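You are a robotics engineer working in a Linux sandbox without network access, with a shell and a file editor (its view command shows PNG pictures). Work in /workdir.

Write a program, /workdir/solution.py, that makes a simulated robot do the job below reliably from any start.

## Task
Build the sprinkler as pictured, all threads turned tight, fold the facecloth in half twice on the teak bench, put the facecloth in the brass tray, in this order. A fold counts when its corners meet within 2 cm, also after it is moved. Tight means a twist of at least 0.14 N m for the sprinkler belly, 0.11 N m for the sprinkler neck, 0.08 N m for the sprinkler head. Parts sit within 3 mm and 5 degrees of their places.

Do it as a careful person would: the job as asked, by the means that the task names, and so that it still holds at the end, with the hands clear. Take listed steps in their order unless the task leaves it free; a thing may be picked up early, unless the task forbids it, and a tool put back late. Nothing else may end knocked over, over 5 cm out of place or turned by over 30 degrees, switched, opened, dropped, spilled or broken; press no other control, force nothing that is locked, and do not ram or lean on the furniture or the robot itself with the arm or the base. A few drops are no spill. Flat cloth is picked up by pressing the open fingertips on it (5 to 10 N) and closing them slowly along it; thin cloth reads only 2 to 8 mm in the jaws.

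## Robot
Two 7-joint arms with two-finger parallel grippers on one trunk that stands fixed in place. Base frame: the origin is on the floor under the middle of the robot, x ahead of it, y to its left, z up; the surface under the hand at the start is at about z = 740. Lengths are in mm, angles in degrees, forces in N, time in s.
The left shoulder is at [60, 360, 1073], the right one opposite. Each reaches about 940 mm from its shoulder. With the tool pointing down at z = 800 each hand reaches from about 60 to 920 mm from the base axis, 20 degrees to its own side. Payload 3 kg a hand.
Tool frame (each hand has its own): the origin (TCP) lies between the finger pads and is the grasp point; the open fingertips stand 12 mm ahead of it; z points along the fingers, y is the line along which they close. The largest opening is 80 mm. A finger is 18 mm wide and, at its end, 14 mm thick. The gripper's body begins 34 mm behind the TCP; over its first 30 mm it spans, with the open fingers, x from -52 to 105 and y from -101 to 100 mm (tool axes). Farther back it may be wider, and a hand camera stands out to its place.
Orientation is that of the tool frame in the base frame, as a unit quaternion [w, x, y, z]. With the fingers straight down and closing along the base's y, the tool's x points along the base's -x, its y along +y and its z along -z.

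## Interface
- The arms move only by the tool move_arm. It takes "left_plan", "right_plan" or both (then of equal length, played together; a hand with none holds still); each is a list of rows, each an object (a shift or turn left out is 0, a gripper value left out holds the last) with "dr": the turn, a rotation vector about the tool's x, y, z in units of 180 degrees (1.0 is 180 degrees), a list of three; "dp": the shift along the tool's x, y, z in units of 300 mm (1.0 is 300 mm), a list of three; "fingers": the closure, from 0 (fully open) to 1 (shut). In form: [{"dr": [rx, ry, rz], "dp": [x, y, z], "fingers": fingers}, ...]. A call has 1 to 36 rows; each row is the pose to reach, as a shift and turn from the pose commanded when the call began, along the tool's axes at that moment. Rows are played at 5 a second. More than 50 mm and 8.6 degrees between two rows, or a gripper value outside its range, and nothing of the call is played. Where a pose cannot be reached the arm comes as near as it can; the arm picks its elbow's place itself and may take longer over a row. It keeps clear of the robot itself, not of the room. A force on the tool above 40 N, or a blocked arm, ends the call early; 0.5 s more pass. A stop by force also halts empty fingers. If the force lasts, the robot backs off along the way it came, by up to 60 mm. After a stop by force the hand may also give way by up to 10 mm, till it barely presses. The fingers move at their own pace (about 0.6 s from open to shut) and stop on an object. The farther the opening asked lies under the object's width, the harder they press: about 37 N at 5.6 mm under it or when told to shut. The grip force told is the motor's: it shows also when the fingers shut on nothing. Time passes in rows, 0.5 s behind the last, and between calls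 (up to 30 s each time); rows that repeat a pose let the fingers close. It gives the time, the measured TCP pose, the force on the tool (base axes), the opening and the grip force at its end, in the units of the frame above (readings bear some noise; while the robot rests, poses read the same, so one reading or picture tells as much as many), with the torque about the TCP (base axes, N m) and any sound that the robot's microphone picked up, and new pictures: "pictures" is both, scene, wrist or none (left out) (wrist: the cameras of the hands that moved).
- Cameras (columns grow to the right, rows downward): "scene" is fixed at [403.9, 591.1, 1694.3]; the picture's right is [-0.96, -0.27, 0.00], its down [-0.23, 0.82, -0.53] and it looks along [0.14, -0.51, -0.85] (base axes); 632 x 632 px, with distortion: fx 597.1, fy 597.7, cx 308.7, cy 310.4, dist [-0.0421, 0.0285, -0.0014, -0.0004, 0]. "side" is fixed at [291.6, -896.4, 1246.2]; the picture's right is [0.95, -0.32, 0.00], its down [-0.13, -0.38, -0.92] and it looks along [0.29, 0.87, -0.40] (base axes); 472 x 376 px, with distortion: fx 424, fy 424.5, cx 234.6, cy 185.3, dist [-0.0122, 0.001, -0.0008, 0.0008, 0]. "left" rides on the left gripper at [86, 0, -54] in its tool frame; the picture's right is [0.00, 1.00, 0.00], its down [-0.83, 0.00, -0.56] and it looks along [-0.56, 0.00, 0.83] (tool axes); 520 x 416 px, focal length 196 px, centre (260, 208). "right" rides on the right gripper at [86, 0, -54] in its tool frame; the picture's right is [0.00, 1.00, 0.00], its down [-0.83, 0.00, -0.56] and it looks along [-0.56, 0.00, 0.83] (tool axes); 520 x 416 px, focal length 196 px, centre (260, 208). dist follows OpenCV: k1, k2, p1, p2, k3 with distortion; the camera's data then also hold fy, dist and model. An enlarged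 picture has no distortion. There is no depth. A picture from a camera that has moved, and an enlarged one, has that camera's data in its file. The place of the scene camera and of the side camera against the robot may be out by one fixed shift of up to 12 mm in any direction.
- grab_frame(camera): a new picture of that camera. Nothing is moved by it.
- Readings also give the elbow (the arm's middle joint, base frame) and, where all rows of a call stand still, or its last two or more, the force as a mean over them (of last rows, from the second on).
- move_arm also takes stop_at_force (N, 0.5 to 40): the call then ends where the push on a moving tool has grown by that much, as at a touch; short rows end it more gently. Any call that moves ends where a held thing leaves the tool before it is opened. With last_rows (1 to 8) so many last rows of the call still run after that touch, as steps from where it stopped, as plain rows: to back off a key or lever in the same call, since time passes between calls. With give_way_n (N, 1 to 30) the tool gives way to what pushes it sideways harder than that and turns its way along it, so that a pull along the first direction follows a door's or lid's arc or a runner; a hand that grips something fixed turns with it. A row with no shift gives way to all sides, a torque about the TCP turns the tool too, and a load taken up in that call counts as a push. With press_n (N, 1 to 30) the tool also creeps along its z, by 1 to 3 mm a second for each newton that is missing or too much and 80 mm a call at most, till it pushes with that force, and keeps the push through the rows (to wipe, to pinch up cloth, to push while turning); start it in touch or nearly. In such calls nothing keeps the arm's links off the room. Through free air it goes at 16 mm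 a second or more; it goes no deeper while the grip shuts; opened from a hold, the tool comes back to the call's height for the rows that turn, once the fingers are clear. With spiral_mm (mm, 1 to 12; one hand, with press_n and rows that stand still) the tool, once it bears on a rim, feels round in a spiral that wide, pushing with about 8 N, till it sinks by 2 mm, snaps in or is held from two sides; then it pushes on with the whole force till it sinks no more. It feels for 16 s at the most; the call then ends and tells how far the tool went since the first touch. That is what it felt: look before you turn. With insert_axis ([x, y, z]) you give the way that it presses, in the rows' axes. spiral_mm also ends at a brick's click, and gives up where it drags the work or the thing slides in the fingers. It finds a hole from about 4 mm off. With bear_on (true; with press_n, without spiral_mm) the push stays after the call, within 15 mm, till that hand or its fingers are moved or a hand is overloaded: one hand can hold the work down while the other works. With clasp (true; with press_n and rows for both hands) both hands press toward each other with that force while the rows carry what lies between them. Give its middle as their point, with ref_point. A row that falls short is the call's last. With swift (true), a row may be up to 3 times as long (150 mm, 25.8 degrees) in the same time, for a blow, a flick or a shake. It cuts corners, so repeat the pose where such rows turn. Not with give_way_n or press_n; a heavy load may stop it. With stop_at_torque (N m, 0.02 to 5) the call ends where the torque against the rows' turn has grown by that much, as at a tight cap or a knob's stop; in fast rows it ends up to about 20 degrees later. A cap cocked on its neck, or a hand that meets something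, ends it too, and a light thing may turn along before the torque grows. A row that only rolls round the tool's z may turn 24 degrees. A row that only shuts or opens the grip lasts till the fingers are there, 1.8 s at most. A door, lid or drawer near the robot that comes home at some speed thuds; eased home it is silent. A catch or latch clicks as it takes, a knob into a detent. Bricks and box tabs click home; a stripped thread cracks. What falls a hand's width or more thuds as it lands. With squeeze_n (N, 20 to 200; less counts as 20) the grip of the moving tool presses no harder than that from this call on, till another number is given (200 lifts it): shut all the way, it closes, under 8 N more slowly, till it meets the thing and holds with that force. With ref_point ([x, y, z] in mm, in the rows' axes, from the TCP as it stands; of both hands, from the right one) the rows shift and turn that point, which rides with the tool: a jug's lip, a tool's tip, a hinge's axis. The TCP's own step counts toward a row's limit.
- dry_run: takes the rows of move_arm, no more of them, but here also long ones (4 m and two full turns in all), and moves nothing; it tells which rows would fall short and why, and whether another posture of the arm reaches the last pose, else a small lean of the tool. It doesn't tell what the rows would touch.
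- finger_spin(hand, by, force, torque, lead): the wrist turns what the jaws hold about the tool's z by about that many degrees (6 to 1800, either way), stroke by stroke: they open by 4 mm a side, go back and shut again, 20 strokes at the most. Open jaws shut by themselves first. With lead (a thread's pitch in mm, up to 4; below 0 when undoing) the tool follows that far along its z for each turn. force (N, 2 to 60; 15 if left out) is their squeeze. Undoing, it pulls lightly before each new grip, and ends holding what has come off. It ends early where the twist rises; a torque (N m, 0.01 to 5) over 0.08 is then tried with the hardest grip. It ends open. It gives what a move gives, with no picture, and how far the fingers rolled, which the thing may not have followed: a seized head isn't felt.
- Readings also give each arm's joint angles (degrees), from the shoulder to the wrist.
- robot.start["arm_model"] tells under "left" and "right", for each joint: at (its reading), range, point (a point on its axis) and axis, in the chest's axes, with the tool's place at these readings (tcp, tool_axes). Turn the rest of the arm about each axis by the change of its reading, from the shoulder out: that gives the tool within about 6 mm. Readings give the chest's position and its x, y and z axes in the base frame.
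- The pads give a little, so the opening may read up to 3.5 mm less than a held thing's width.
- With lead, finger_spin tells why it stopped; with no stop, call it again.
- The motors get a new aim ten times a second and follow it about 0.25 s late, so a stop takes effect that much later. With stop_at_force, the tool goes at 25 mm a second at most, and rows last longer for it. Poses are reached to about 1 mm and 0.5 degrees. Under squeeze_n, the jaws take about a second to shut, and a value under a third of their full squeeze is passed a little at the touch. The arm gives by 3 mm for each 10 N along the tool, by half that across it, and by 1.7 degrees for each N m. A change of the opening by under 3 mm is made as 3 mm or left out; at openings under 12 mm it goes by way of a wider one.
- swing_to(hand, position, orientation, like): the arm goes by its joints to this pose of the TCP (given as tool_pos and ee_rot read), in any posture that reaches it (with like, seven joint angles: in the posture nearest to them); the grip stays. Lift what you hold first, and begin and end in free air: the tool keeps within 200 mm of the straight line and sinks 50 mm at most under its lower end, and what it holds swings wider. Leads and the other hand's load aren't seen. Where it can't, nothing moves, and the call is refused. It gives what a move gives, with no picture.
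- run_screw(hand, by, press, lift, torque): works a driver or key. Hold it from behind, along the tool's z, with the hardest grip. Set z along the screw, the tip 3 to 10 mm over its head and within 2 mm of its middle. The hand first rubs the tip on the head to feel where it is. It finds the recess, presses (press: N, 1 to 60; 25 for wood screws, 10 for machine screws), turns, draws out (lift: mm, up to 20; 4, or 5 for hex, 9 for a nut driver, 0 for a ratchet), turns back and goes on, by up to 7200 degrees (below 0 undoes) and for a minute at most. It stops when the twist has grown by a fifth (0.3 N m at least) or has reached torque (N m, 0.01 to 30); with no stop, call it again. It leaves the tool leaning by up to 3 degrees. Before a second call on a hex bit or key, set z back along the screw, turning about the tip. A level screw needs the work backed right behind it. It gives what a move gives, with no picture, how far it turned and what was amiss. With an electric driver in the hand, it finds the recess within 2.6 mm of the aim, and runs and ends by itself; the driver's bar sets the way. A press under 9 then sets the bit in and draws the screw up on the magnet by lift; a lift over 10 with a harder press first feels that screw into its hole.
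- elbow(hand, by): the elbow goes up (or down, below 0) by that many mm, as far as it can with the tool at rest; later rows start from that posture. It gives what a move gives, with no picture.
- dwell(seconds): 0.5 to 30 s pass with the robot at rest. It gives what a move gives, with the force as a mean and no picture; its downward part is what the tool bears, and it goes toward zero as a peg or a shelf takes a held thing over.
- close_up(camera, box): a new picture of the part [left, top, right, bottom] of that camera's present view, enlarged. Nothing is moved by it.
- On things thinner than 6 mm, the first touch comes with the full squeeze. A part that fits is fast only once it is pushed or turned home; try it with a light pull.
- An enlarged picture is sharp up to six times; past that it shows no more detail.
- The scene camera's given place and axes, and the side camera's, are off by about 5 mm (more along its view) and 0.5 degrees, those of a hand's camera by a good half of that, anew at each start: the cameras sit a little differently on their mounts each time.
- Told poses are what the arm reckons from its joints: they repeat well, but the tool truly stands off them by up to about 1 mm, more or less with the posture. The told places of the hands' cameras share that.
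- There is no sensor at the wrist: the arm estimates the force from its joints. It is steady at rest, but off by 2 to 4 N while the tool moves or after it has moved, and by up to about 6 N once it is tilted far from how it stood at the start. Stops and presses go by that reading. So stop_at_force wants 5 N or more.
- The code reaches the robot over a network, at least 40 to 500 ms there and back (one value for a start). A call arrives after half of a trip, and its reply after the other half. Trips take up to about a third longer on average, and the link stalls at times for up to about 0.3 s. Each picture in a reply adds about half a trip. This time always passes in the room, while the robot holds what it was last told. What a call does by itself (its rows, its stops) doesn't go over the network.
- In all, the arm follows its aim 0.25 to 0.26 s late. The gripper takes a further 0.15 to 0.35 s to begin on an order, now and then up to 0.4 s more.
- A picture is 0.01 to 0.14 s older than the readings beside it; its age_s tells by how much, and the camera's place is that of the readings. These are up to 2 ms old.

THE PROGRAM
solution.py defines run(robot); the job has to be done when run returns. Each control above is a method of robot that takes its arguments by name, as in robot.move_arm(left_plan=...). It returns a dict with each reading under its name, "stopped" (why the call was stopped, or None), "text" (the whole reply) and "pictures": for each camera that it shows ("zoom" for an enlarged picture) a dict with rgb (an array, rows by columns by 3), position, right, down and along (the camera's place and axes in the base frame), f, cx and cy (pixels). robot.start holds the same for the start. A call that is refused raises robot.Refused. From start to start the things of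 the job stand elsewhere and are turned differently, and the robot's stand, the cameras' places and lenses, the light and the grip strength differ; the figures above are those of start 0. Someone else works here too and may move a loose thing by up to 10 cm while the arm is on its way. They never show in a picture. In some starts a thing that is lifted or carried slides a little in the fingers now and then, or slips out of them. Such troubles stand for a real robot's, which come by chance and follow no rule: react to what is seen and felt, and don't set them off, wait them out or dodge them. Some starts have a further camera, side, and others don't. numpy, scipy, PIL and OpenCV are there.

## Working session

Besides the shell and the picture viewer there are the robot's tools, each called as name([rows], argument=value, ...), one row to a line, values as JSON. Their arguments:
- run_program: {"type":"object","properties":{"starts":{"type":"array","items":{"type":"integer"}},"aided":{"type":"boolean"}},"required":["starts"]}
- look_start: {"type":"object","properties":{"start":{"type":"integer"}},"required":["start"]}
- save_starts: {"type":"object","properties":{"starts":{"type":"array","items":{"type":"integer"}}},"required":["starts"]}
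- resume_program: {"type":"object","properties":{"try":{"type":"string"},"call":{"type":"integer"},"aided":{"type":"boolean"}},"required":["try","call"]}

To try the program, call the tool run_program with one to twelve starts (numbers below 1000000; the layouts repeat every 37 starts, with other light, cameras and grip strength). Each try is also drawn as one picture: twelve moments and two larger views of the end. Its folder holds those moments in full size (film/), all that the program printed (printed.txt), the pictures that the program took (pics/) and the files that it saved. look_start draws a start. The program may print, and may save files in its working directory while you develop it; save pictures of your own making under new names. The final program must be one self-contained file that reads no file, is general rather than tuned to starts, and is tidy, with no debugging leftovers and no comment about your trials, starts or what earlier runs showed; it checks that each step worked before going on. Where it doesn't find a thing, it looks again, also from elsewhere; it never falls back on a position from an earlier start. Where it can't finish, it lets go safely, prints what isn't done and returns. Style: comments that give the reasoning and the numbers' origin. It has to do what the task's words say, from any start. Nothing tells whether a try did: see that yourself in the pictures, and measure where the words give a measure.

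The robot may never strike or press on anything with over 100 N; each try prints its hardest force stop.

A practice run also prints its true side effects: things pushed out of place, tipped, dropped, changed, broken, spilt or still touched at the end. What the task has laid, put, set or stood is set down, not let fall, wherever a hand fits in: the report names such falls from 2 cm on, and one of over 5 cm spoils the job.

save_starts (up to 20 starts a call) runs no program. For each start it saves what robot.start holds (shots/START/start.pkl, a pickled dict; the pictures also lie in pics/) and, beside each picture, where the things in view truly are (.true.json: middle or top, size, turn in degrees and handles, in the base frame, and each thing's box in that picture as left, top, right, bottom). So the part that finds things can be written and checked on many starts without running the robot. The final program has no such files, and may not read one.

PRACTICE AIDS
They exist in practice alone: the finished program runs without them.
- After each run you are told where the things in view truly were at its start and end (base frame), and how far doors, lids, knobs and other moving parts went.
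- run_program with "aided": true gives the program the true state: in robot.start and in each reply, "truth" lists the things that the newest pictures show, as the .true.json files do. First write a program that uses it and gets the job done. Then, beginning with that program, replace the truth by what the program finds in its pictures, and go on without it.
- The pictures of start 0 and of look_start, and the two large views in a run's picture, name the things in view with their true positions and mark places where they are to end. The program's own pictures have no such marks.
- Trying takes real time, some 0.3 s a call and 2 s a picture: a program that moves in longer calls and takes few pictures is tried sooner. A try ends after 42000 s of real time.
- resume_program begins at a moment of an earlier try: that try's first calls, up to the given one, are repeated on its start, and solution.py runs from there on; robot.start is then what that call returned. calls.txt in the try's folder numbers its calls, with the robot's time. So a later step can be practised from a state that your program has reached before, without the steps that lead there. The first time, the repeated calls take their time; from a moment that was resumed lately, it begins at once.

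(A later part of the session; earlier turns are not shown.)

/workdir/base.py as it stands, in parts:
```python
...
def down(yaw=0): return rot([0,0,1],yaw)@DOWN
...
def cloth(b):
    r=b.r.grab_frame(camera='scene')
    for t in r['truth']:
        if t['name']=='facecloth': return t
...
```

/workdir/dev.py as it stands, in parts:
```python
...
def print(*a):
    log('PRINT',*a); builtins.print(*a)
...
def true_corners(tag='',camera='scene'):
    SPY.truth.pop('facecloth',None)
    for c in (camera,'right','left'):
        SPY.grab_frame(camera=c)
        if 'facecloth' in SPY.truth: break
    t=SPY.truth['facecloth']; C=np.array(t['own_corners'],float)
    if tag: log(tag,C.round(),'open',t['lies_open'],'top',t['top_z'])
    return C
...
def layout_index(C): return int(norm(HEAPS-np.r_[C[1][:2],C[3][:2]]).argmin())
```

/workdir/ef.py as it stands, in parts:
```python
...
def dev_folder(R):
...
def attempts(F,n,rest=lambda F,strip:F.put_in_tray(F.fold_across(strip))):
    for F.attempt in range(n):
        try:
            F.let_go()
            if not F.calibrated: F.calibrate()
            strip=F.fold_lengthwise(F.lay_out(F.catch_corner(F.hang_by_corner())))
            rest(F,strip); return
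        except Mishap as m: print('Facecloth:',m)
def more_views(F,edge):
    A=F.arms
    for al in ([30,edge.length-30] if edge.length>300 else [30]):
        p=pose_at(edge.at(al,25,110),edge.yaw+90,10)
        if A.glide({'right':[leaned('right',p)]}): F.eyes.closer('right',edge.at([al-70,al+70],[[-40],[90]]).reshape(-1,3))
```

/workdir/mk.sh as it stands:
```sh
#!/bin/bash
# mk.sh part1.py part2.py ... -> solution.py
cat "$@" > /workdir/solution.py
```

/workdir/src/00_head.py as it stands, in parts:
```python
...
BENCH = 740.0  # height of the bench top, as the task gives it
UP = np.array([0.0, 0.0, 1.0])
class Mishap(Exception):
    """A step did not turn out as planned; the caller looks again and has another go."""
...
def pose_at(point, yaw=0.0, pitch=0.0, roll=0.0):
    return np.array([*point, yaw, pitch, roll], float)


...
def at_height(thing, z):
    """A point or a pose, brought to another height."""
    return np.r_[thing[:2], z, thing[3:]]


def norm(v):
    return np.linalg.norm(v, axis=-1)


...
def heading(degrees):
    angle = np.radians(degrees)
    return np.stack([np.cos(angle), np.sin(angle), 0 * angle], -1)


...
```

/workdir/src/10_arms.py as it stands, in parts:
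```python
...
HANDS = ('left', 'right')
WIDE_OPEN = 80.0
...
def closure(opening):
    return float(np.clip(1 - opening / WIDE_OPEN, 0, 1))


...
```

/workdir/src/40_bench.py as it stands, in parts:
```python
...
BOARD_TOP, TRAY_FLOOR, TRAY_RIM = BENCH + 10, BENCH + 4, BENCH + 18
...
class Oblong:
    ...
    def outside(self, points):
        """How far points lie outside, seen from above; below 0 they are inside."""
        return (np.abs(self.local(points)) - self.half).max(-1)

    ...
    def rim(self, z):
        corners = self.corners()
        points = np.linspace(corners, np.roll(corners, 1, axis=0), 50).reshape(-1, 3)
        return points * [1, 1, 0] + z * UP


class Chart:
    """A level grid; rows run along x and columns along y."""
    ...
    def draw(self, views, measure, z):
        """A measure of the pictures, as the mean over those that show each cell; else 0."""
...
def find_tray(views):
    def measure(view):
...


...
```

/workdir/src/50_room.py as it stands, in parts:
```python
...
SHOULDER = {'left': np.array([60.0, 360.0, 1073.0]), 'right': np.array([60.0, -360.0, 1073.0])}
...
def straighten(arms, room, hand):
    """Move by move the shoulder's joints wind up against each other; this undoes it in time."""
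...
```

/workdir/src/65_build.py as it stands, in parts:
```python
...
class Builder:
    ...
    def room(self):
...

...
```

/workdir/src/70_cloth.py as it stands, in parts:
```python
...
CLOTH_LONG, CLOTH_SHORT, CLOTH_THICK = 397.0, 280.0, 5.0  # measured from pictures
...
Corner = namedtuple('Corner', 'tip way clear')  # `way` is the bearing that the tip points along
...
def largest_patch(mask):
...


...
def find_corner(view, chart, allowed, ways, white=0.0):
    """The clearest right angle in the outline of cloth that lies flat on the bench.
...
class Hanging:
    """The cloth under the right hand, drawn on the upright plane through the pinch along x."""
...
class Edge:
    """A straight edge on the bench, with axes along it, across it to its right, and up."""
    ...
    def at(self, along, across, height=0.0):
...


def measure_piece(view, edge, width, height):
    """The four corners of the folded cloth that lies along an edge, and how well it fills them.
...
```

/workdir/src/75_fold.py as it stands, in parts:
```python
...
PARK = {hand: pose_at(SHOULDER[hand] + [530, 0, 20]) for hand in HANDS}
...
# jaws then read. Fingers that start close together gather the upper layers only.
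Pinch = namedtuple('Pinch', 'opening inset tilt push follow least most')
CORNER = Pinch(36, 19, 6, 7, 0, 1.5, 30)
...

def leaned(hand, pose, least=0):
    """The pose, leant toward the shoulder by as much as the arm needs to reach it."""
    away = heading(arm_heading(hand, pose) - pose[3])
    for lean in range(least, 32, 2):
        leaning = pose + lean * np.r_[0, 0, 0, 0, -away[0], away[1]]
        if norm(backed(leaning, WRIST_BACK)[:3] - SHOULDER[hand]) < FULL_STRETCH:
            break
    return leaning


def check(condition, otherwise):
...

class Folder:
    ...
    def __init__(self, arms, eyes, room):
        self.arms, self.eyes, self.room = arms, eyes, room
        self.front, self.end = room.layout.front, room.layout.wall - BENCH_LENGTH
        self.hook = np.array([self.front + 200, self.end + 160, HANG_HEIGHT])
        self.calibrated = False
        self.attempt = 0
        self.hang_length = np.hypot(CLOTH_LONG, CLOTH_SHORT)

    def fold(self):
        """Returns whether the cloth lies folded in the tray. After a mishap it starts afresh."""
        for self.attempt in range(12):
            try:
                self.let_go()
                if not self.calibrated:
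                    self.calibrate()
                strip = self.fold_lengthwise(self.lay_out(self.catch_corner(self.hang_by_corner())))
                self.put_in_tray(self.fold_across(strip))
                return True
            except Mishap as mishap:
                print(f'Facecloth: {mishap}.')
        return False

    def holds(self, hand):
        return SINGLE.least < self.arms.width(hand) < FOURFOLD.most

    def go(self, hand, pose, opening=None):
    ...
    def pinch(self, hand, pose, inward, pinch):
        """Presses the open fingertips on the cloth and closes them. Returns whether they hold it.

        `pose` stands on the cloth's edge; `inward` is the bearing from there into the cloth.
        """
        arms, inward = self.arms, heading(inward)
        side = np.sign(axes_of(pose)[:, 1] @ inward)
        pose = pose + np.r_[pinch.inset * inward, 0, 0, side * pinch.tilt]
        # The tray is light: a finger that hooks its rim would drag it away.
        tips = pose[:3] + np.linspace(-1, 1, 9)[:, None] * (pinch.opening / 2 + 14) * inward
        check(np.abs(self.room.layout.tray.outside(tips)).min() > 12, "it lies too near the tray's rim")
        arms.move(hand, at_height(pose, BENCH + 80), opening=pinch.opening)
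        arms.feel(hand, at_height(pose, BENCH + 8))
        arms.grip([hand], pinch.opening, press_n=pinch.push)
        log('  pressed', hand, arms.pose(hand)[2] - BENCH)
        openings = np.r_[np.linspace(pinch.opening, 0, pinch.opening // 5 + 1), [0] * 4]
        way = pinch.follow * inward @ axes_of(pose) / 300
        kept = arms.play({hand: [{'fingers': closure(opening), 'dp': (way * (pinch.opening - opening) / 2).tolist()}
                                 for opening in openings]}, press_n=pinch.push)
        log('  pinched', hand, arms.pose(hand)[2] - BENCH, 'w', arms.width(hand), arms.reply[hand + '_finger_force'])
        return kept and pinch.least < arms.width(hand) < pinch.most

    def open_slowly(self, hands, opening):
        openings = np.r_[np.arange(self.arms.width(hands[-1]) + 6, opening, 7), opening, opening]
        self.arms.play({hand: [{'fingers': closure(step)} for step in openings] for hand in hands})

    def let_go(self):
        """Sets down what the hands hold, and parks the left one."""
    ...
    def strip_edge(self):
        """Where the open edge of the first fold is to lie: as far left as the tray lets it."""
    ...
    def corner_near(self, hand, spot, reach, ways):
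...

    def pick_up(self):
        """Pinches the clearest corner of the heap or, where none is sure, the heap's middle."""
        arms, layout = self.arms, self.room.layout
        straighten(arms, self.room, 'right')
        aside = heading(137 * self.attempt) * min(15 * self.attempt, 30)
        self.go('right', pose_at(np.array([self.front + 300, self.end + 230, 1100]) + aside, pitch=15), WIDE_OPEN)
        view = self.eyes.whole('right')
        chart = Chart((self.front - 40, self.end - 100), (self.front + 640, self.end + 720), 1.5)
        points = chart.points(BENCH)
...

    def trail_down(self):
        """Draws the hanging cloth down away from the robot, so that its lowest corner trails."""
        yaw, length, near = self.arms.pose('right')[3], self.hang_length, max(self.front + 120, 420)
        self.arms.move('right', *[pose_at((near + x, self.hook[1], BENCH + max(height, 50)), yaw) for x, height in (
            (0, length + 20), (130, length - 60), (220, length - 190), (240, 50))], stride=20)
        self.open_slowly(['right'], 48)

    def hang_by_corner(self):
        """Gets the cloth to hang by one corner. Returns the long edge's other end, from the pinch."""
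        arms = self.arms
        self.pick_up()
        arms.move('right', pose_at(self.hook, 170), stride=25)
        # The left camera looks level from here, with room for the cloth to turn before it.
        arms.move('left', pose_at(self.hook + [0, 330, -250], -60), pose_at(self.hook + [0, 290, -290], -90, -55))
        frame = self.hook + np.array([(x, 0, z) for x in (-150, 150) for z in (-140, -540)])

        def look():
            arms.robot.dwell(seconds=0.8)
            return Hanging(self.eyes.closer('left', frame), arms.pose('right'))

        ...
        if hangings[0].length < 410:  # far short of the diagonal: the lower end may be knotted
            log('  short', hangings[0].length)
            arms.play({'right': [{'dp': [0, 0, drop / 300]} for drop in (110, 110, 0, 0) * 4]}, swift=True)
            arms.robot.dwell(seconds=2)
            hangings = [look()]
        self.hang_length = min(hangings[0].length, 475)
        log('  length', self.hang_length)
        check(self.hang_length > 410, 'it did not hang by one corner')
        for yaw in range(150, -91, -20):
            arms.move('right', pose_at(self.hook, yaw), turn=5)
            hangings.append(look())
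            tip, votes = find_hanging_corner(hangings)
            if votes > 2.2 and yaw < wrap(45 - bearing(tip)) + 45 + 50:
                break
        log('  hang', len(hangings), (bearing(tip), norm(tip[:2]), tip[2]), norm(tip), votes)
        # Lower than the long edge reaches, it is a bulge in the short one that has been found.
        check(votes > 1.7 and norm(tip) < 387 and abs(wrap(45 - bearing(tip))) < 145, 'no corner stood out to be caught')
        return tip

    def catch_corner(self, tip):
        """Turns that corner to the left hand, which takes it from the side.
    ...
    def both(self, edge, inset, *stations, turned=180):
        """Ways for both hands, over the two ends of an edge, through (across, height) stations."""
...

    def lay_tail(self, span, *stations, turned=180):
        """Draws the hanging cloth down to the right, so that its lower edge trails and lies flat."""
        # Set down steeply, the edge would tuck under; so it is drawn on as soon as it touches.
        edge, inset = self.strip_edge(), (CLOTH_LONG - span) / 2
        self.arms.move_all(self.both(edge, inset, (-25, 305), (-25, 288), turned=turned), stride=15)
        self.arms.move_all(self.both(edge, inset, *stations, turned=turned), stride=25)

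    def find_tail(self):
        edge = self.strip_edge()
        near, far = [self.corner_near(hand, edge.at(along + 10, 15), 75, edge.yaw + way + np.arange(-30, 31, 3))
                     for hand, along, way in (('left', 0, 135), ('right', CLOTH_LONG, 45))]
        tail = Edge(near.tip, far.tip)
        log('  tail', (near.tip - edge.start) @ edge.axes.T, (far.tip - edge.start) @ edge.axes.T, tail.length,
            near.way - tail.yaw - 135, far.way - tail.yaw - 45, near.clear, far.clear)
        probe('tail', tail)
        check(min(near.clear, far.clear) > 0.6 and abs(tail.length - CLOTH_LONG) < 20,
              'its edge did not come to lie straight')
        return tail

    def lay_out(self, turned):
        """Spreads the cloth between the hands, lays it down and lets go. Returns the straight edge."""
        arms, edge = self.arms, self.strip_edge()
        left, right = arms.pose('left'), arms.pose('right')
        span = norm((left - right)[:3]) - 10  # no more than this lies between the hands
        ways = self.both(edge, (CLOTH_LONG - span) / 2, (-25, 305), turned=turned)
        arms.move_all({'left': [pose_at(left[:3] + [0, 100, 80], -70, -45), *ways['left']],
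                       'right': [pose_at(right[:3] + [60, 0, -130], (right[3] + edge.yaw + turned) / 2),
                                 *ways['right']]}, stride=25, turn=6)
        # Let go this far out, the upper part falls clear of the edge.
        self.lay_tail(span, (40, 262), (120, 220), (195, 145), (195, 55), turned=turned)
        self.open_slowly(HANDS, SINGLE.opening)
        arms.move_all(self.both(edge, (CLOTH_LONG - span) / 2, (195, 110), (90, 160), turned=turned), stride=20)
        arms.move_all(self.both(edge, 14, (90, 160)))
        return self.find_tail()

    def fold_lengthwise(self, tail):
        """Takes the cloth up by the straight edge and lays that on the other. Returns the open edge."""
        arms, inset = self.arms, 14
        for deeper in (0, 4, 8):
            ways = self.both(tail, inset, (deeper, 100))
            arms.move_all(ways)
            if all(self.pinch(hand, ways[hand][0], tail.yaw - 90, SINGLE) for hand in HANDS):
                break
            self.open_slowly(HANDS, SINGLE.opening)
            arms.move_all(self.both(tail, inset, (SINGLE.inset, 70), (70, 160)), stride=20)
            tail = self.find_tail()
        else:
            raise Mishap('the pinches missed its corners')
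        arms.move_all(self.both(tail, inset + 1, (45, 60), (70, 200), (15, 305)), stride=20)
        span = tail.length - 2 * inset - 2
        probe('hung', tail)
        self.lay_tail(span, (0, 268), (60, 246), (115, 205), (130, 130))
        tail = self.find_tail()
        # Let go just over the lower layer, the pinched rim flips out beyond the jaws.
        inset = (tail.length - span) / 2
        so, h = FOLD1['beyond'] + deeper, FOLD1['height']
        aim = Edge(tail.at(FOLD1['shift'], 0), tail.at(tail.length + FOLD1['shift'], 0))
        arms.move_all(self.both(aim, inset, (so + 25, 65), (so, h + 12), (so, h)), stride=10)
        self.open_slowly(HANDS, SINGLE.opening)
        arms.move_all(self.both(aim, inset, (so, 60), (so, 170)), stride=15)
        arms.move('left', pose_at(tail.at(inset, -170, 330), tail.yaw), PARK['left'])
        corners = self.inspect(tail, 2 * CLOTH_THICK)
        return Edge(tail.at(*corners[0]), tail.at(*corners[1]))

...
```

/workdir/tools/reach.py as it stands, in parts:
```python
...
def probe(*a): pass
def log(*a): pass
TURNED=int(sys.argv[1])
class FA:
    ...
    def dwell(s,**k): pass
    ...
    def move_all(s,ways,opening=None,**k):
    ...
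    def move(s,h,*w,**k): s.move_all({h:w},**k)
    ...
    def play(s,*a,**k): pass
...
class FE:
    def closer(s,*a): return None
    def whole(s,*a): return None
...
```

View /workdir/v/a.png

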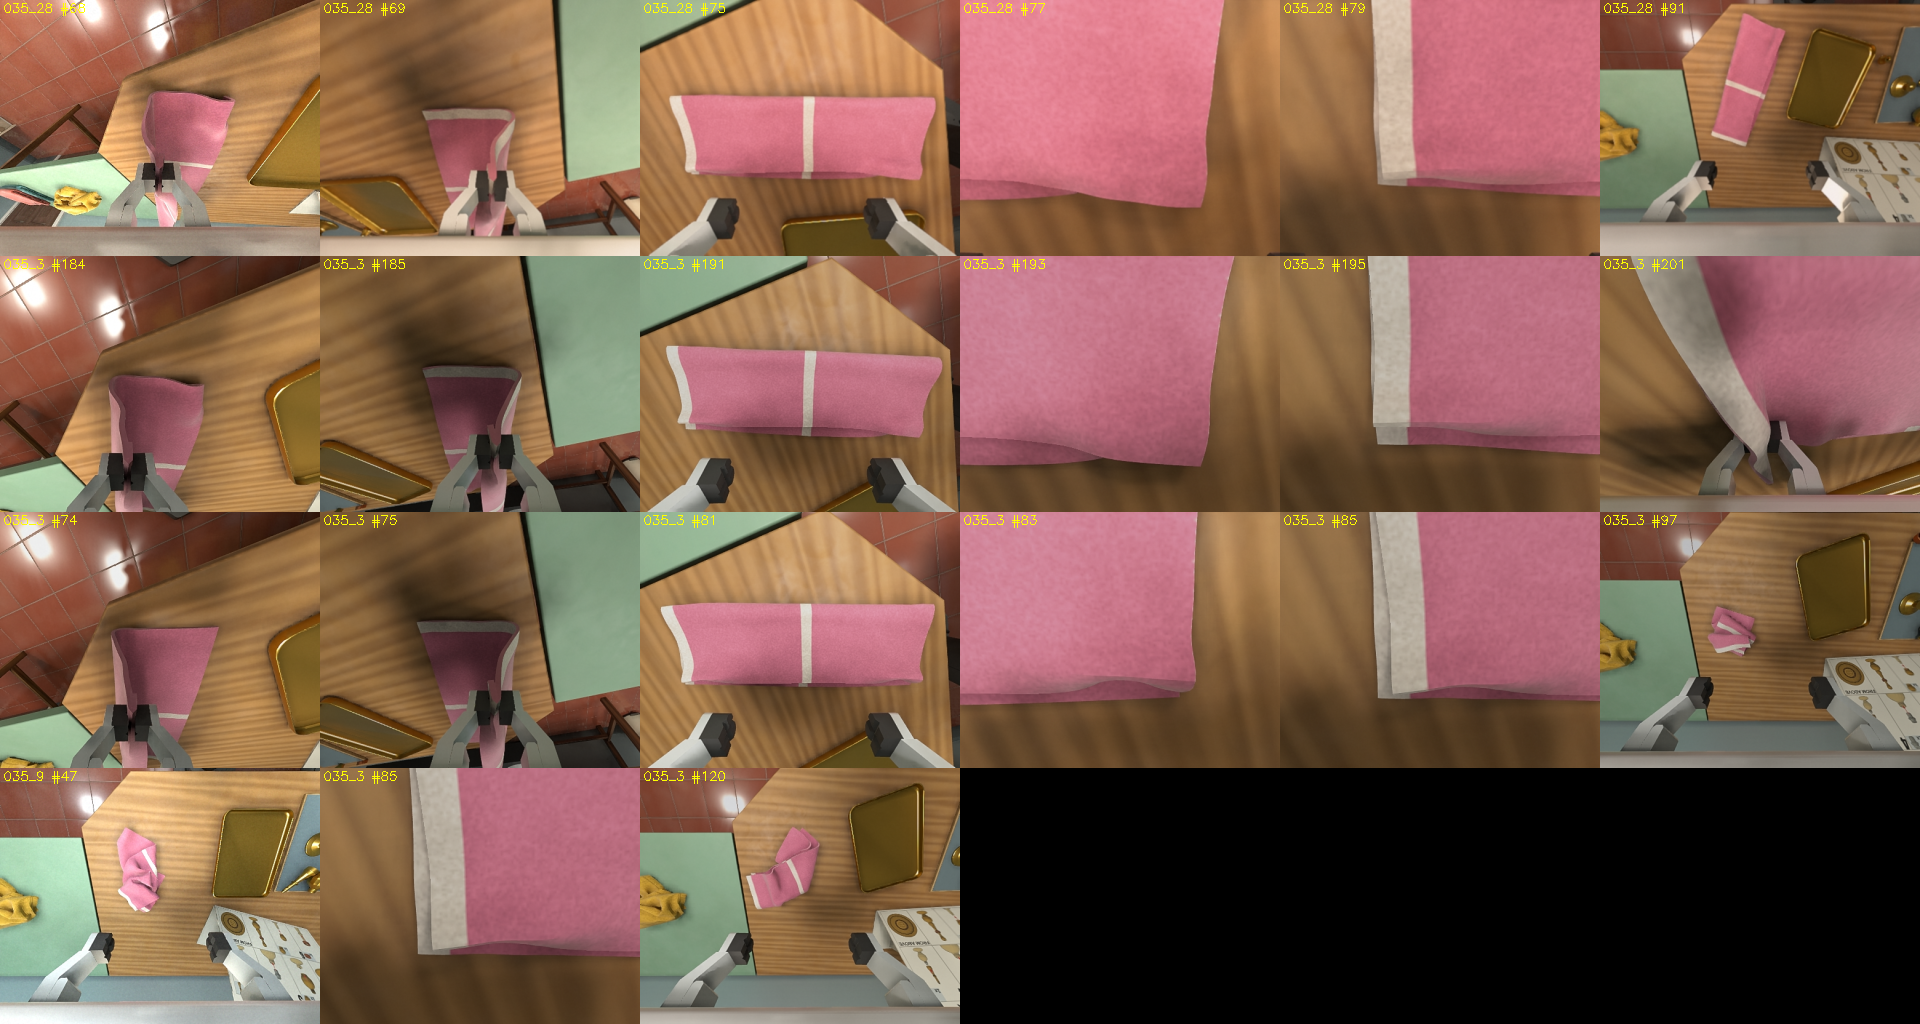

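```bash
cd /workdir && cat src/50_room.py; sed -n 1,60p src/40_bench.py; cat tools/reach.py; cat tools/env.py
```

```text
# ---------------------------------------------------------------- keeping clear
SHOULDER = {'left': np.array([60.0, 360.0, 1073.0]), 'right': np.array([60.0, -360.0, 1073.0])}
WRIST_BACK = 207.0  # from the TCP to the wrist's joint, by the arm's model
WOUND_UP, UNWOUND = 95.0, -150.0  # yaws, counted from the arm's heading, short of joint 7's ends


def arm_heading(hand, point):
    return bearing(point[:3] - SHOULDER[hand])


def in_reach(hand, pose):
    """A quick rule, drawn from dry runs, for the poses that an arm takes without changing posture."""
    wrist = backed(pose, WRIST_BACK)[:3]
    return (290 < norm(wrist - SHOULDER[hand]) < 725
            and UNWOUND - 8 < pose[3] - arm_heading(hand, wrist) < WOUND_UP + 8)


def block_gap(pose, opening, points):
    """The least distance from the hand to these points."""
    blocks = hand_blocks(opening)
    local = ((points - pose[:3]) @ axes_of(pose))[:, None]
    local = local[norm(local[:, 0] - [0, 0, -50]) < 165]
    return norm(np.maximum(np.maximum(blocks[:, 0] - local, local - blocks[:, 1]), 0)).min(initial=40)


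def block_corners(pose, opening):
    blocks = hand_blocks(opening)
    corners = blocks[:, list(itertools.product((0, 1), repeat=3)), [0, 1, 2]].reshape(-1, 3)
    return pose[:3] + corners @ axes_of(pose).T


Stance = namedtuple('Stance', 'hand pose joints')
Route = namedtuple('Route', 'ways end')


def stance(arms, hand):
    return Stance(hand, arms.pose(hand), arms.joints(hand))


class Room:
    """The things on the bench, for the hands and the arms to keep clear of."""

    def __init__(self, layout, chains):
        self.layout, self.chains = layout, chains
        self.solids = layout.solids()
        self.parts = {}  # by name; the foot stands for all that is built on it

    def others(self, name):
        return [part for key, part in self.parts.items() if key != name]

    def obstacles(self, but=None):
        return np.vstack([self.solids] + [part.surface() for part in self.others(but)])

    def ball_gap(self, centres, radii, points):
        """The least distance from these balls to the points, the wall and the ground."""
        gaps = [spatial.distance.cdist(centres, points).min(1), self.layout.wall - centres[:, 1],
                centres[:, 2] - self.layout.floor(centres)]
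        return (np.min(gaps, axis=0) - radii).min()

    def gap(self, pose, opening, points, load=None):
        """The hand's least distance to the points and the wall; below 0 if it is too low."""
        corners = block_corners(pose, opening)
        if (corners[:, 2] < self.layout.floor(corners) + 1).any():
            return -1.0
        gaps = [block_gap(pose, opening, points), self.layout.wall - 10 - corners[:, 1].max()]
        if load:
            gaps.append(self.ball_gap(load.centre[None], load.shape.reach, points))
        return min(gaps)

    def lets_in(self, hand, pose, opening, points, margin):
        """Whether the hand can come to this pose both from above and along its fingers."""
        way = [pose, *(backed(pose, d) for d in (20, 45, 70)),
               *(shifted(start, UP * d) for start in (pose, backed(pose, 60)) for d in (30, 70, 120))]
        return all(in_reach(hand, stage) for stage in way[:4]) and all(
            self.gap(stage, opening, points) >= margin for stage in way)

    def trace(self, start, ways, points):
        """The stance after these waypoints, if the joints get there and the links stay clear."""
        chain = self.chains[start.hand]
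        postures = chain.track(start.joints, steps_through([start.pose, *ways], turn=12))
        # An arm that is nearer than 15 mm to something already may at least move away.
        margin = min(15, self.ball_gap(*chain.balls(start.joints), points) - 3)
        if postures and all(self.ball_gap(*chain.balls(q), points) > margin for q in postures[::-1]):
            return Stance(start.hand, ways[-1], postures[-1])
        return None

    def route(self, start, goal, opening, load=None):
        """The lowest way up, across and down to a pose that is clear, or None."""
        points = self.obstacles(load and load.shape.name)

        def crossings():
            for z in start.pose[2] + np.arange(0, 330, 30):
                first, last = at_height(start.pose, z), at_height(goal, max(z, goal[2]))
                upright = [np.r_[pose[:4], 0, 0] for pose in (first, last)]
                for ways in ([first, last], [first, *upright, last]):
                    if all(self.gap(pose, opening, points, load and load.carried(start.pose, pose)) > 18
                           for pose in steps_through(ways, stride=25, turn=12)):
                        yield ways

        for ways in itertools.islice(crossings(), 5):
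            end = self.trace(start, [*ways, goal], points)
            if end:
                return Route(ways, end)
        return None


def straighten(arms, room, hand):
    """Move by move the shoulder's joints wind up against each other; this undoes it in time."""
    if np.abs(arms.joints(hand)[[0, 2]]).max() > 50:
        # Here the upper arm stands upright, so those joints turn back without moving the hand.
        travel(arms, room, hand, pose_at(SHOULDER[hand] + [530, 0, 20]))
        arms.unwind(hand)
        log('  unwound', arms.joints(hand), arms.pose(hand))


LOOSE_TOP = BOARD_TOP + NECK.height + 30  # under this the TCP may meet a thing that was moved


def travel(arms, room, hand, goal, opening=None, load=None):
    """Takes the hand up, across and down to a pose."""
    route = room.route(stance(arms, hand), goal, max(arms.width(hand), opening or 0), load)
    if not route:
        raise Mishap('there was no clear way')
    first, *ways = route.ways
    if first[2] > arms.pose(hand)[2] + 1:
        arms.move(hand, first)
    arms.move(hand, *ways, at_height(goal, np.clip(LOOSE_TOP, goal[2], ways[-1][2])), opening=opening)
    if arms.pose(hand)[2] > goal[2] + 2 and arms.feel(hand, goal):
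        raise Mishap('something was in the way')


# ---------------------------------------------------------------- the bench and what stands on it
# Hues as log(red / green) and log(blue / green). The teak's own is measured in each picture,
# and the others count from it, which takes out the colour of the light.
TEAK_HUE = np.array([0.29, -0.44])
BOARD_HUE = np.array([-0.40, 0.45])
PAPER_HUE = np.array([-0.26, 0.35])
BOARD_TOP, TRAY_FLOOR, TRAY_RIM = BENCH + 10, BENCH + 4, BENCH + 18
BOARD_SIZE, TRAY_SIZE = (300, 220), (280, 210)
BENCH_LENGTH = 1295.0
LEAFLET_WIDTH = 420.0
LEAFLET_SECTION = np.array([(0, 0), (134, 265), (193, 0)], float)  # depth and height of the easel


def likeness(hue, wanted, spread=0.11):
    return np.exp(-0.5 * (norm(hue - wanted) / spread) ** 2)


def commonest(hues, guess):
    """The peak of these hues that lies nearest to a guess."""
    for reach in (0.2, 0.12, 0.08):
        near = hues[norm(hues - guess) < reach]
        guess = np.median(near, axis=0) if len(near) > 50 else guess
    return guess


def tint(view):
    """The picture's hues, counted from the teak's."""
    return view.hue - commonest(view.hue[::4, ::4].reshape(-1, 2), TEAK_HUE)


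class Oblong:
    """A level rectangle."""

    def __init__(self, centre, yaw, size):
        self.centre, self.yaw, self.half = np.array(centre, float), yaw, np.array(size) / 2
        self.axes = np.array([heading(yaw), heading(yaw + 90)])

    def local(self, points):
        return (points - self.centre) @ self.axes.T

    def outside(self, points):
        """How far points lie outside, seen from above; below 0 they are inside."""
        return (np.abs(self.local(points)) - self.half).max(-1)

    def corners(self, margin=0.0):
        signs = np.array([(-1, -1), (1, -1), (1, 1), (-1, 1)])
        return self.centre + signs * (self.half + margin) @ self.axes

    def rim(self, z):
        corners = self.corners()
        points = np.linspace(corners, np.roll(corners, 1, axis=0), 50).reshape(-1, 3)
        return points * [1, 1, 0] + z * UP


class Chart:
    """A level grid; rows run along x and columns along y."""

    def __init__(self, low, high, step):
# offline: runs the Folder's choreography on a fake robot that only tracks the joints
exec(open('/workdir/tools/lay.py').read().split("if __name__")[0])
def probe(*a): pass
def log(*a): pass
TURNED=int(sys.argv[1])
class FA:
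    def __init__(s,room):
        s.room=room; s.chain=CH; s.p={h:pose_at(S0[h+'_tool_pos']) for h in HANDS}; s.q={h:CH[h].told.copy() for h in HANDS}; s.w={h:80 for h in HANDS}; s.robot=s; s.worst={}; s.pts=room.obstacles(); s.tag=''; s.reply={h+'_finger_force':0 for h in HANDS}
    def dwell(s,**k): pass
    def pose(s,h): return s.p[h].copy()
    def joints(s,h): return s.q[h]
    def width(s,h): return s.w[h]
    def note(s,k,v):
        import inspect
        if v<s.worst.get(k,(1e9,))[0]: s.worst[k]=(round(v),([f.function for f in inspect.stack(0) if f.function in dir(Folder) and f.function!='go']+['hang'])[0],*s.p['left'][:3].round().astype(int).tolist(),*s.p['right'][:3].round().astype(int).tolist())
    def move_all(s,ways,opening=None,**k):
        hands=list(ways); pts=np.array([[s.p[h],*ways[h]] for h in hands]).swapaxes(0,1)
        for st in steps_through(pts,40,10):
            for h,p in zip(hands,st):
                q=CH[h].track(s.q[h],p[None])
                if q is None: s.note('FAIL '+h,-norm(backed(p,207)[:3]-SHOULDER[h]))
                else: s.q[h]=q[0]
                s.p[h]=p; s.note('reach '+h,800-norm(backed(p,207)[:3]-SHOULDER[h]))
                s.note('link',s.room.ball_gap(*CH[h].balls(s.q[h]),s.pts))
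                if p[2]>800: s.note('hand',s.room.gap(p,40,s.pts))
            B=[CH[h].balls(s.q[h]) for h in HANDS]
            B=[(np.vstack([c,s.p[h][:3]+np.array([[0,-65,-65],[0,65,-65],[65,0,-70]])@axes_of(s.p[h]).T]),np.r_[r,42,42,45]) for (c,r),h in zip(B,HANDS)]
            s.note('arms',(spatial.distance.cdist(B[0][0],B[1][0])-B[0][1][:,None]-B[1][1]).min())
    def move(s,h,*w,**k): s.move_all({h:w},**k)
    def feel(s,h,*w,**k): s.move(h,*[at_height(x,max(x[2],755)) for x in w]); return False
    def grip(s,*a,**k): pass
    def play(s,*a,**k): pass
    def unwind(s,h): s.q[h]=CH[h].track(CH[h].told,steps_through([pose_at(S0[h+'_tool_pos']),s.p[h]]))[-1]; s.note('unwound',0)
def check(*a): pass
class F2(Folder):
    def holds(s,h): return False
    def pinch(s,*a): Folder.pinch(s,*a); return True
    def find_tail(s): return s.strip_edge()
    def inspect(s,edge,h):
        try: Folder.inspect(s,edge,h)
        except AttributeError: pass
        return np.array([(0,0),(edge.length,0)])
class FE:
    def closer(s,*a): return None
    def whole(s,*a): return None
for k in (map(int,sys.argv[2].split(',')) if len(sys.argv)>2 else range(37)):
    R=ROOMS[k]; A=FA(R); F=F2(A,FE(),R); find_tray=lambda v:R.layout.tray
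    try:
        F.let_go()
        try: F.calibrate()
        except Exception as e:
            if isinstance(e,Mishap): raise
        F.go('right',pose_at((F.front+190,F.end+230,1090),pitch=10)); F.go('right',pose_at((F.front+350,F.end+200,900),-40))
        A.move('right',pose_at(F.hook,170)); F.trail_down()
        A.move('right',pose_at(F.hook,170)); A.move('left',pose_at(F.hook+[0,330,-250],-60),pose_at(F.hook+[0,290,-290],-90,-55)); A.move('right',pose_at(F.hook,-90))
        find_facing_corner=lambda v,p,t:(p+t,1); F.catch_corner(np.array([0,100,-382.])); F.put_in_tray(F.fold_across(F.fold_lengthwise(F.lay_out(TURNED))))
    except Mishap as e:
        import traceback; print('MISHAP',e,[f.name for f in traceback.extract_tb(e.__traceback__)][1:])
    lim={'reach left':20,'reach right':20,'link':40,'hand':35,'arms':50}
    print(k,{a:b for a,b in A.worst.items() if b[0]<lim.get(a,1)})
import glob
for _f in sorted(glob.glob('/workdir/src/*.py')): exec(compile(open(_f).read(),_f,'exec'))
import pickle, json, sys, time
sys.path.insert(0,'/workdir/tools')
from montage import montage
SH={s.name:s for s in (FOOT,BELLY,THIMBLE,NECK,COLLAR,HEAD)}
def shots(run,mount=None):
    out=[]
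    for rec in pickle.load(open(f'/workdir/runs/{run}/shots.pkl','rb')):
        tag,p,png,T=rec[:4]
        p=dict(p,rgb=cv2.imdecode(png,1)); out.append((tag,p,T,rec[4] if len(rec)>4 else 80))
    return out
def filepic(n):
    p=json.load(open(n+'.json')); p['rgb']=cv2.imread(n+'.png')[:,:,::-1].copy(); return p
def overlay(view,parts,S=1,crop=None,col=(255,0,255)):
    im=cv2.resize(view.rgb[:,:,::-1],None,fx=S,fy=S,interpolation=cv2.INTER_CUBIC)
    fr=cv2.resize(view.free,None,fx=S,fy=S,interpolation=cv2.INTER_NEAREST); im[fr==0]=im[fr==0]*0.6+np.array([80,0,0])
    for p in parts:
        for q in (view.project(p.edges(view.place)[0])+0.5)*S-0.5:
            if np.abs(q).max()<1e4: cv2.circle(im,tuple((q*4).round().astype(int).tolist()),4 if S>1 else 2,col,-1,cv2.LINE_AA,2)
    if crop:
        c=((view.project(parts[0].centre)+0.5)*S); r=parts[0].shape.reach*1.25*view.scale(parts[0].centre)*S
        M=np.array([[1,0,r-c[0]],[0,1,r-c[1]]])*crop/(2*r); im=cv2.warpAffine(im,M,(crop,crop),flags=cv2.INTER_AREA)
    return im
import os
exec(open('/workdir/dev.py').read().split("def log(")[0])
def log(*a): print(*map(fmt,a))
class _S: truth={}
SPY=_S()
def pics(run):
    d=sorted(glob.glob(f'/workdir/runs/{run}*'))[0] if not run.startswith('/') else run; out={}
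    fs=sorted([f for f in glob.glob(d+'/pics/*.png') if not os.path.basename(f).startswith('000_')],key=lambda f:int(os.path.basename(f).split('_')[0]))
    for f,(n,p,T,w) in zip(fs,pickle.load(open(d+'/shots.pkl','rb'))): out[n]=(dict(p,rgb=cv2.imread(f)[:,:,::-1].copy()),T,w)
    return out
def mosaic(P,ns,m):
    ps=[P[n][0] for n in ns]; rgb=np.vstack([np.hstack([ps[0]['rgb'],ps[1]['rgb']]),np.hstack([ps[2]['rgb'],ps[3]['rgb']])])
    return View({**ps[0],'rgb':rgb},m,80)
def mount_of(run):
    import re
    l=[x for x in open(glob.glob(f'/workdir/runs/{run}*')[0]+'/log.txt') if 'mount' in x][-1]
    a,b=re.findall(r'\[([^\]]*)\]',l)[:2]; f=lambda s:[float(x) if x not in('-','') else 0 for x in s.split(' ')]
    return np.r_[f(a),np.radians(f(b))]

def survey_views(run,k=0):
    P=pics(run); N=list(P); m=mount_of(run); i=[j for j,n in enumerate(N) if P[n][0]['f']<200][k]
    SPY.truth=P[N[i+12]][1]
    return [View(P[N[i]][0],m,80)]+[mosaic(P,N[i+1+4*j:i+5+4*j],m) for j in range(3)]
```

```bash
cd /workdir && cp src/75_fold.py old_75_fold_035.txt && python - <<'EOF'
import re
s=open('src/75_fold.py').read()
def sub(a,b,cnt=1):
    global s
    assert s.count(a)>=1,a
    s=s.replace(a,b,cnt)
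def between(a,b,new):
    global s
    i=s.index(a); j=s.index(b,i) if b else len(s)
    s=s[:i]+new+s[j:]
between("Pinch = namedtuple","\n\ndef leaned","""Pinch = namedtuple('Pinch', 'opening inset tilt push least most')
CORNER = Pinch(36, 19, 6, 7, 1.5, 30)
TOPMOST = Pinch(30, 0, 0, 7, 1.5, 30)
SINGLE = Pinch(36, 18, 0, 7, 1.5, 9)
DOUBLE = Pinch(50, 22, 7, 10, 6.6, 14)
FOURFOLD = Pinch(60, 22, 12, 10, 10, 40)
CARRY = dict(across=65, above=6)
""")
sub("""        self.hang_length = np.hypot(CLOTH_LONG, CLOTH_SHORT)
""","""        self.hang_length = np.hypot(CLOTH_LONG, CLOTH_SHORT)
        self.layered = False  # whether corners may lie on one another, so that a pinch takes both
        self.trailing = False  # whether it has been drawn down so that one corner lies clear
""")
between("        openings = np.r_[np.linspace(pinch.opening","    def open_slowly","""        for _ in range(3):  # a fold that shifts between the jaws ends the call early
            width = min(arms.width(hand), pinch.opening)
            openings = np.r_[np.linspace(width, 0, int(width / 5) + 1), [0] * 4]
            if arms.play({hand: [{'fingers': closure(opening)} for opening in openings]}, press_n=pinch.push):
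                break
        log('  pinched', hand, arms.pose(hand)[2] - BENCH, 'w', arms.width(hand), arms.reply[hand + '_finger_force'])
        return pinch.least < arms.width(hand) < pinch.most

""")
between("    def pick_up(self):","    def trail_down","""    def find_heap(self):
        \"\"\"Looks at the cloth from above. Returns the picture, a chart, and on that the cloth and
        the places where the jaws can come down.\"\"\"
        straighten(self.arms, self.room, 'right')
        aside = heading(137 * self.attempt) * min(15 * self.attempt, 30)
        self.go('right', pose_at(np.array([self.front + 300, self.end + 230, 1100]) + aside, pitch=15), WIDE_OPEN)
        view = self.eyes.whole('right')
        chart = Chart((self.front - 40, self.end - 100), (self.front + 640, self.end + 720), 1.5)
        points = chart.points(BENCH)
        heap = largest_patch(chart.draw([view], pink_measure, BENCH + 10) > 0.2)
        check(heap.sum() > 3000, 'the cloth was not seen')
        # The jaws must come down within reach, on the bench or in the tray, not astride its rim.
        out = norm(points - at_height(SHOULDER['right'], BENCH))
        level = np.abs(self.room.layout.tray.outside(points)) > 30
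        return view, chart, heap, level & (points[..., 0] > self.front + 25) & (320 < out) & (out < 790)

    def lift(self, middle):
        \"\"\"Rising over the heap's middle takes the cloth up without dragging it about.\"\"\"
        pose = self.arms.pose('right')
        over = [leaned('right', pose_at(at_height((middle + pose[:3]) / 2, z), pose[3])) for z in (1000, 1180)]
        self.arms.move('right', *over, stride=25)
        self.arms.move('right', pose_at(self.hook, 170), stride=25)
        # The left camera looks level from here, with room for the cloth to turn before it.
        self.arms.move('left', pose_at(self.hook + [0, 330, -250], -60), pose_at(self.hook + [0, 290, -290], -90, -55))

    def look_at_hanging(self):
        self.arms.robot.dwell(seconds=0.8)
        frame = self.hook + np.array([(x, 0, z) for x in (-150, 150) for z in (-140, -540)])
        hanging = Hanging(self.eyes.closer('left', frame), self.arms.pose('right'))
        self.hang_length = np.clip(hanging.length, 250, 475)
        return hanging

    def unfold(self):
        \"\"\"Lifts the cloth by its top layer alone, so that it falls open, and draws it down again.\"\"\"
        _, chart, heap, level = self.find_heap()
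        points, depth = chart.points(BENCH), ndimage.distance_transform_edt(heap) * level * chart.step
        # Held off its middle, it hangs with one corner lower than the rest.
        middle, inner = points[heap].mean(0), points[depth >= min(40, 0.8 * depth.max())]
        spot = inner[((inner - middle) @ heading(150 + 137 * self.attempt)).argmax()]
        yaw = 70 - 45 * (self.attempt % 3)
        self.go('right', pose_at(spot + UP * 170, yaw))
        check(self.pinch('right', pose_at(spot, yaw), yaw + 90, TOPMOST), 'the pinch missed it')
        self.lift(middle)
        log('  unfolded', self.look_at_hanging().length)
        self.layered = False
        self.let_go()

    def pick_corner(self):
        \"\"\"Pinches the clearest corner of the heap and lifts it.\"\"\"
        view, chart, heap, level = self.find_heap()
        points = chart.points(BENCH)
        level &= ndimage.distance_transform_edt(~heap) * chart.step < 45  # the hem is not pink
        if self.trailing:
            corner = find_corner(view, chart, level & (points[..., 0] < points[heap, 0].min() + 50), range(90, 271, 6))
        else:
            corner = find_corner(view, chart, level, range(-180, 180, 6), white=0.5)
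        log('  heap', heap.sum(), corner.tip, corner.way, corner.clear)
        self.layered, self.trailing = True, False  # so it counts, until it hangs by one corner
        check(corner.clear > 0.6, 'no corner lay clear')
        yaw = (corner.way - 90 + 95) % 360 - 95
        yaw -= 180 * (yaw > 185)
        self.go('right', pose_at(corner.tip + UP * 170, yaw))
        corner = self.corner_near('right', corner.tip, 20, corner.way + np.arange(-15, 16, 3))
        log('  corner', corner.tip, corner.way, corner.clear)
        check(corner.clear > 0.7, 'no corner lay clear')
        check(self.pinch('right', pose_at(corner.tip, yaw), corner.way + 180, CORNER), 'the pinch missed it')
        self.lift(points[heap].mean(0))

""")
sub("""        self.open_slowly(['right'], 48)

    def hang_by""","""        self.open_slowly(['right'], 48)
        self.trailing = True

    def hang_by""")
between("        self.pick_up()\n","        for yaw in range(150","""        if self.layered:
            self.unfold()
        self.pick_corner()
        hangings = [self.look_at_hanging()]
        if self.hang_length < 410:  # far short of the diagonal: the lower end may be knotted
            log('  short', hangings[0].length)
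            arms.play({'right': [{'dp': [0, 0, drop / 300]} for drop in (110, 110, 0, 0) * 4]}, swift=True)
            arms.robot.dwell(seconds=2)
            hangings = [self.look_at_hanging()]
        log('  length', self.hang_length)
        check(self.hang_length > 410, 'it did not hang by one corner')
        self.layered = False
""")
sub("hangings.append(look())","hangings.append(self.look_at_hanging())")
between("    def lay_tail(","    def lay_out","""    def lay_tail(self, span, *stations, turned=180):
        \"\"\"Draws the hanging cloth down to the right, so that its lower edge trails and lies flat.\"\"\"
        # Set down steeply, the edge would tuck under; so it is drawn on as soon as it touches.
        edge, inset = self.strip_edge(), (CLOTH_LONG - span) / 2
        self.arms.move_all(self.both(edge, inset, (stations[0][0], 305), stations[0], turned=turned), stride=15)
        self.arms.move_all(self.both(edge, inset, *stations[1:], turned=turned), stride=25)

    def find_tail(self, within=20):
        \"\"\"The trailing edge, if it lies straight: a corner that is tucked under makes it shorter.\"\"\"
        edge = self.strip_edge()
        near, far = [self.corner_near(hand, edge.at(along + 10, 15), 75, edge.yaw + way + np.arange(-30, 31, 3))
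                     for hand, along, way in (('left', 0, 135), ('right', CLOTH_LONG, 45))]
        tail = Edge(near.tip, far.tip)
        log('  tail', (near.tip - edge.start) @ edge.axes.T, (far.tip - edge.start) @ edge.axes.T, tail.length,
            near.way - tail.yaw - 135, far.way - tail.yaw - 45, near.clear, far.clear)
        probe('tail', tail)
        return tail if min(near.clear, far.clear) > 0.6 and abs(tail.length - CLOTH_LONG) < within else None

""")
sub("self.lay_tail(span, (40, 262),","self.lay_tail(span, (-25, 288), (40, 262),")
sub("""        arms.move_all(self.both(edge, 14, (90, 160)))
        return self.find_tail()
""","""        arms.move_all(self.both(edge, 14, (90, 160)))
""")
between("    def fold_lengthwise(",None,'''    def take_tail(self, inset):
        """Pinches both corners of the straight edge. Returns the edge and how far inside it."""
        arms = self.arms
        for deeper in (0, 4, 8):
            tail = self.find_tail()
            check(tail, 'its edge did not come to lie straight')
            ways = self.both(tail, inset, (deeper, 100))
            arms.move_all(ways)
            if all(self.pinch(hand, ways[hand][0], tail.yaw - 90, SINGLE) for hand in HANDS):
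                return tail, deeper
            self.open_slowly(HANDS, SINGLE.opening)
            arms.move_all(self.both(tail, inset, (SINGLE.inset, 70), (70, 160)), stride=20)
        raise Mishap('the pinches missed its corners')

    def fold_lengthwise(self):
        """Takes the cloth up by the straight edge and lays that on the other. Returns the open edge."""
        arms, inset = self.arms, 14
        tail, deeper = self.take_tail(inset)
        arms.move_all(self.both(tail, inset + 1, (45, 60), (70, 200), (15, 305)), stride=20)
        span = tail.length - 2 * inset - 2
        for sooner in (0, 15, 30, 45):  # the farther it is drawn, the surer a tuck rolls out
            self.lay_tail(span, (-25 - sooner, 288), (-sooner, 268), (60, 246), (115, 205), (130, 130))
            tail = self.find_tail(within=11)
            if tail:
                break
            check(all(map(self.holds, HANDS)), 'it slipped from a hand')
            arms.move_all(self.both(self.strip_edge(), (CLOTH_LONG - span) / 2, (80, 230), (20, 305)), stride=20)
        check(tail, 'its edge did not come to lie straight')
        self.layered = True
        # Let go just over the lower layer, the pinched rim flips out 26 mm beyond the jaws. The
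        # upper layer is laid a little toward the robot: in the second fold it has the shorter way.
        aim, inset, flip = Edge(tail.at(-6, 0), tail.at(tail.length - 6, 0)), (tail.length - span) / 2, 26 + deeper
        arms.move_all(self.both(aim, inset, (flip + 25, 65), (flip, 38), (flip, 26)), stride=10)
        self.open_slowly(HANDS, SINGLE.opening)
        arms.move_all(self.both(aim, inset, (flip, 60), (flip, 170)), stride=15)
        arms.move('left', pose_at(tail.at(inset, -170, 330), tail.yaw), PARK['left'])
        return self.inspect(tail, 2 * CLOTH_THICK)

    def inspect(self, edge, height):
        """Looks straight down on the folded cloth. Returns its open edge, if the layers match."""
        width = CLOTH_SHORT / 2
        self.arms.move('right', pose_at(edge.at(edge.length / 2, width / 2, 200), edge.yaw + 90, 15), opening=WIDE_OPEN)
        view = self.eyes.closer('right', edge.at([-40, edge.length + 40], [[-40], [width + 40]]).reshape(-1, 3))
        corners, full = measure_piece(view, edge, width, height)
        log('  piece', corners, full, 'L', corners[[1, 3], 0] - corners[[0, 2], 0], 'W', corners[2:, 1] - corners[:2, 1])
        probe('piece', edge)
        more_views(self, edge)
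        return Edge(edge.at(*corners[0]), edge.at(*corners[1]))

    def fold_across(self, strip):
        """Lays the strip's far end on its near end. Returns the open edge of the pad."""
        arms, across = self.arms, 30
        for _ in range(3):
            yaw = strip.yaw + 90
            arms.move('right', pose_at(strip.at(strip.length - DOUBLE.inset, across, 150), yaw))
            if self.pinch('right', pose_at(strip.at(strip.length, across), yaw), strip.yaw + 180, DOUBLE):
                break
            self.open_slowly(['right'], DOUBLE.opening)
            arms.move('right', pose_at(strip.at(strip.length - DOUBLE.inset, across, 120), yaw), stride=12)
            strip = self.inspect(strip, 2 * CLOTH_THICK)
        else:
            raise Mishap('the pinch missed a layer')
        # The end goes over in an arch, a little lower than would pull at the fold.
        arms.move('right', pose_at(strip.at(strip.length - 55, across, 60), yaw),
                  pose_at(strip.at(strip.length / 2, across, 150), yaw), stride=12)
        # The pinch has drawn the whole strip along a little, so its near corner is found anew.
        near = self.corner_near('right', strip.at(20, -5), 30, strip.yaw + 135 + np.arange(-9, 10, 3))
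        log('  near', (near.tip - strip.start) @ strip.axes.T, near.clear)
        check(near.clear > 0.6, 'its near corner was not seen')
        pad = Edge(near.tip, near.tip + CLOTH_LONG / 2 * strip.axes[0])
        probe('arch', pad)
        land, aside = 42, across + 9
        arms.move('right', pose_at(pad.at(land + 30, aside, 75), yaw), pose_at(pad.at(land, aside, 36), yaw), stride=12)
        self.open_slowly(['right'], DOUBLE.opening)
        arms.move('right', pose_at(pad.at(land, aside, 120), yaw), stride=12)
        return self.inspect(pad, 4 * CLOTH_THICK)

    def put_in_tray(self, pad):
        """Takes the pad by its fold, where no layer can be missed, and lays it in the tray."""
        arms, layout = self.arms, self.room.layout
        straighten(arms, self.room, 'right')
        self.go('right', pose_at(at_height(layout.tray.centre, 1060) + [0, -80, 0], 70))
        layout.tray = find_tray([self.eyes.whole('right')])
        start = layout.tray.centre + np.array([-pad.length, CLOTH_SHORT / 2]) / 2 @ layout.tray.axes
        self.carry(pad, Edge(start, start + pad.length * layout.tray.axes[0]), TRAY_FLOOR - BENCH)

    def carry(self, pad, place, floor):
        arms, across, end = self.arms, CARRY['across'], pad.length
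        self.go('right', pose_at(pad.at(end - FOURFOLD.inset, across, 150), pad.yaw + 90))
        check(self.pinch('right', pose_at(pad.at(end, across), pad.yaw + 90), pad.yaw + 180, FOURFOLD), 'the pinch missed it')
        probe('pinched', pad)
        hang = end + floor
        arms.move('right', *[pose_at(pad.at(along, across, height), pad.yaw + 90)
                             for along, height in ((end - 40, 70), (70, end + 50))], stride=12)
        probe('lifted', pad)
        rest = end - 35
        arms.move('right', pose_at(place.at(-5, across, hang + 50), place.yaw + 90), stride=20)
        arms.move('right', *[pose_at(place.at(along, across, height), place.yaw + 90) for along, height in (
            (-5, hang + 15), (55, hang - 25), (rest - 25, 65), (rest, 27 + floor + CARRY['above']))], stride=12)
        probe('down', place)
        self.open_slowly(['right'], FOURFOLD.opening)
        arms.move('right', pose_at(place.at(rest, across, 130), place.yaw + 90), stride=12)
        return self.inspect(place, floor + 4 * CLOTH_THICK)
''')
sub("""                strip = self.fold_lengthwise(self.lay_out(self.catch_corner(self.hang_by_corner())))
                self.put_in_tray(self.fold_across(strip))
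""","""                self.lay_out(self.catch_corner(self.hang_by_corner()))
                self.put_in_tray(self.fold_across(self.fold_lengthwise()))
""")
open('src/75_fold.py','w').write(s)
e=open('ef.py').read()
e=e.replace("strip=F.fold_lengthwise(F.lay_out(F.catch_corner(F.hang_by_corner())))","F.lay_out(F.catch_corner(F.hang_by_corner())); strip=F.fold_lengthwise()")
e=e.replace("    for al in ([30,edge.length-30] if edge.length>300 else [30]):","    for al in ([] if edge.length>300 else [30]):")
open('ef.py','w').write(e)
r=open('tools/reach.py').read()
r=r.replace("def find_tail(s): return","def find_tail(s,**k): return").replace("        return np.array([(0,0),(edge.length,0)])","        return edge\n    def corner_near(s,h,spot,*a): return Corner(spot,0,1)")
r=r.replace("F.put_in_tray(F.fold_across(F.fold_lengthwise(F.lay_out(TURNED))))","F.lay_out(TURNED); F.put_in_tray(F.fold_across(F.fold_lengthwise())); F.go('right',pose_at((F.front+300,F.end+230,1100),pitch=15)); F.go('right',pose_at(R.layout.tray.centre+[-40,0,170],70)); F.lift(R.layout.tray.centre)")
open('tools/reach.py','w').write(r)
EOF
cat > e10.py <<'EOF'
STARTS=[28,9,10,11,23,35,25,3,24,5,4,16]
TR=[(Pinch(60,22,12,10,3,45),6),(Pinch(60,22,7,10,3,45),6),(Pinch(76,30,9,10,3,45),6)]
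@guarded
def run(R):
    i=STARTS.index(layout_index(true_corners()))
    def rest(F,strip):
        global FOURFOLD
        pad=F.fold_across(strip)
        for k in range(3):
            FOURFOLD,CARRY['above']=TR[(i+k)%3]; log('V',FOURFOLD,CARRY)
            try:
                if k<2: pad=F.carry(pad,pad,0)
                else: F.put_in_tray(pad)
            except Mishap as m: print('carry:',m); return
    F=dev_folder(R); attempts(F,4,rest)
    if i%2==0:
        log('RESTART')
        for F.attempt in range(1,4):
            try: F.let_go(); F.hang_by_corner(); true_corners('HUNG','left'); break
            except Mishap as m: print('Facecloth:',m)
EOF
./mk.sh src/*.py dev.py ef.py e10.py && timeout 570 python tools/reach.py 180 2>&1 | grep -v "{}" | cut -c1-260
```

```text
4 {'arms': (49, 'lay_tail', 351, -341, 974, 698, -467, 974)}
25 {'arms': (49, 'lay_tail', 351, -327, 974, 698, -453, 974)}
28 {'arms': (47, 'lay_tail', 436, -341, 960, 783, -468, 960)}
```

```bash
cd /workdir && sed -i 's/return SINGLE.least < self.arms.width(hand) < FOURFOLD.most/return SINGLE.least < self.arms.width(hand) < 30/' src/75_fold.py && ./mk.sh src/*.py dev.py ef.py e10.py
```

```text
(no output)
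```

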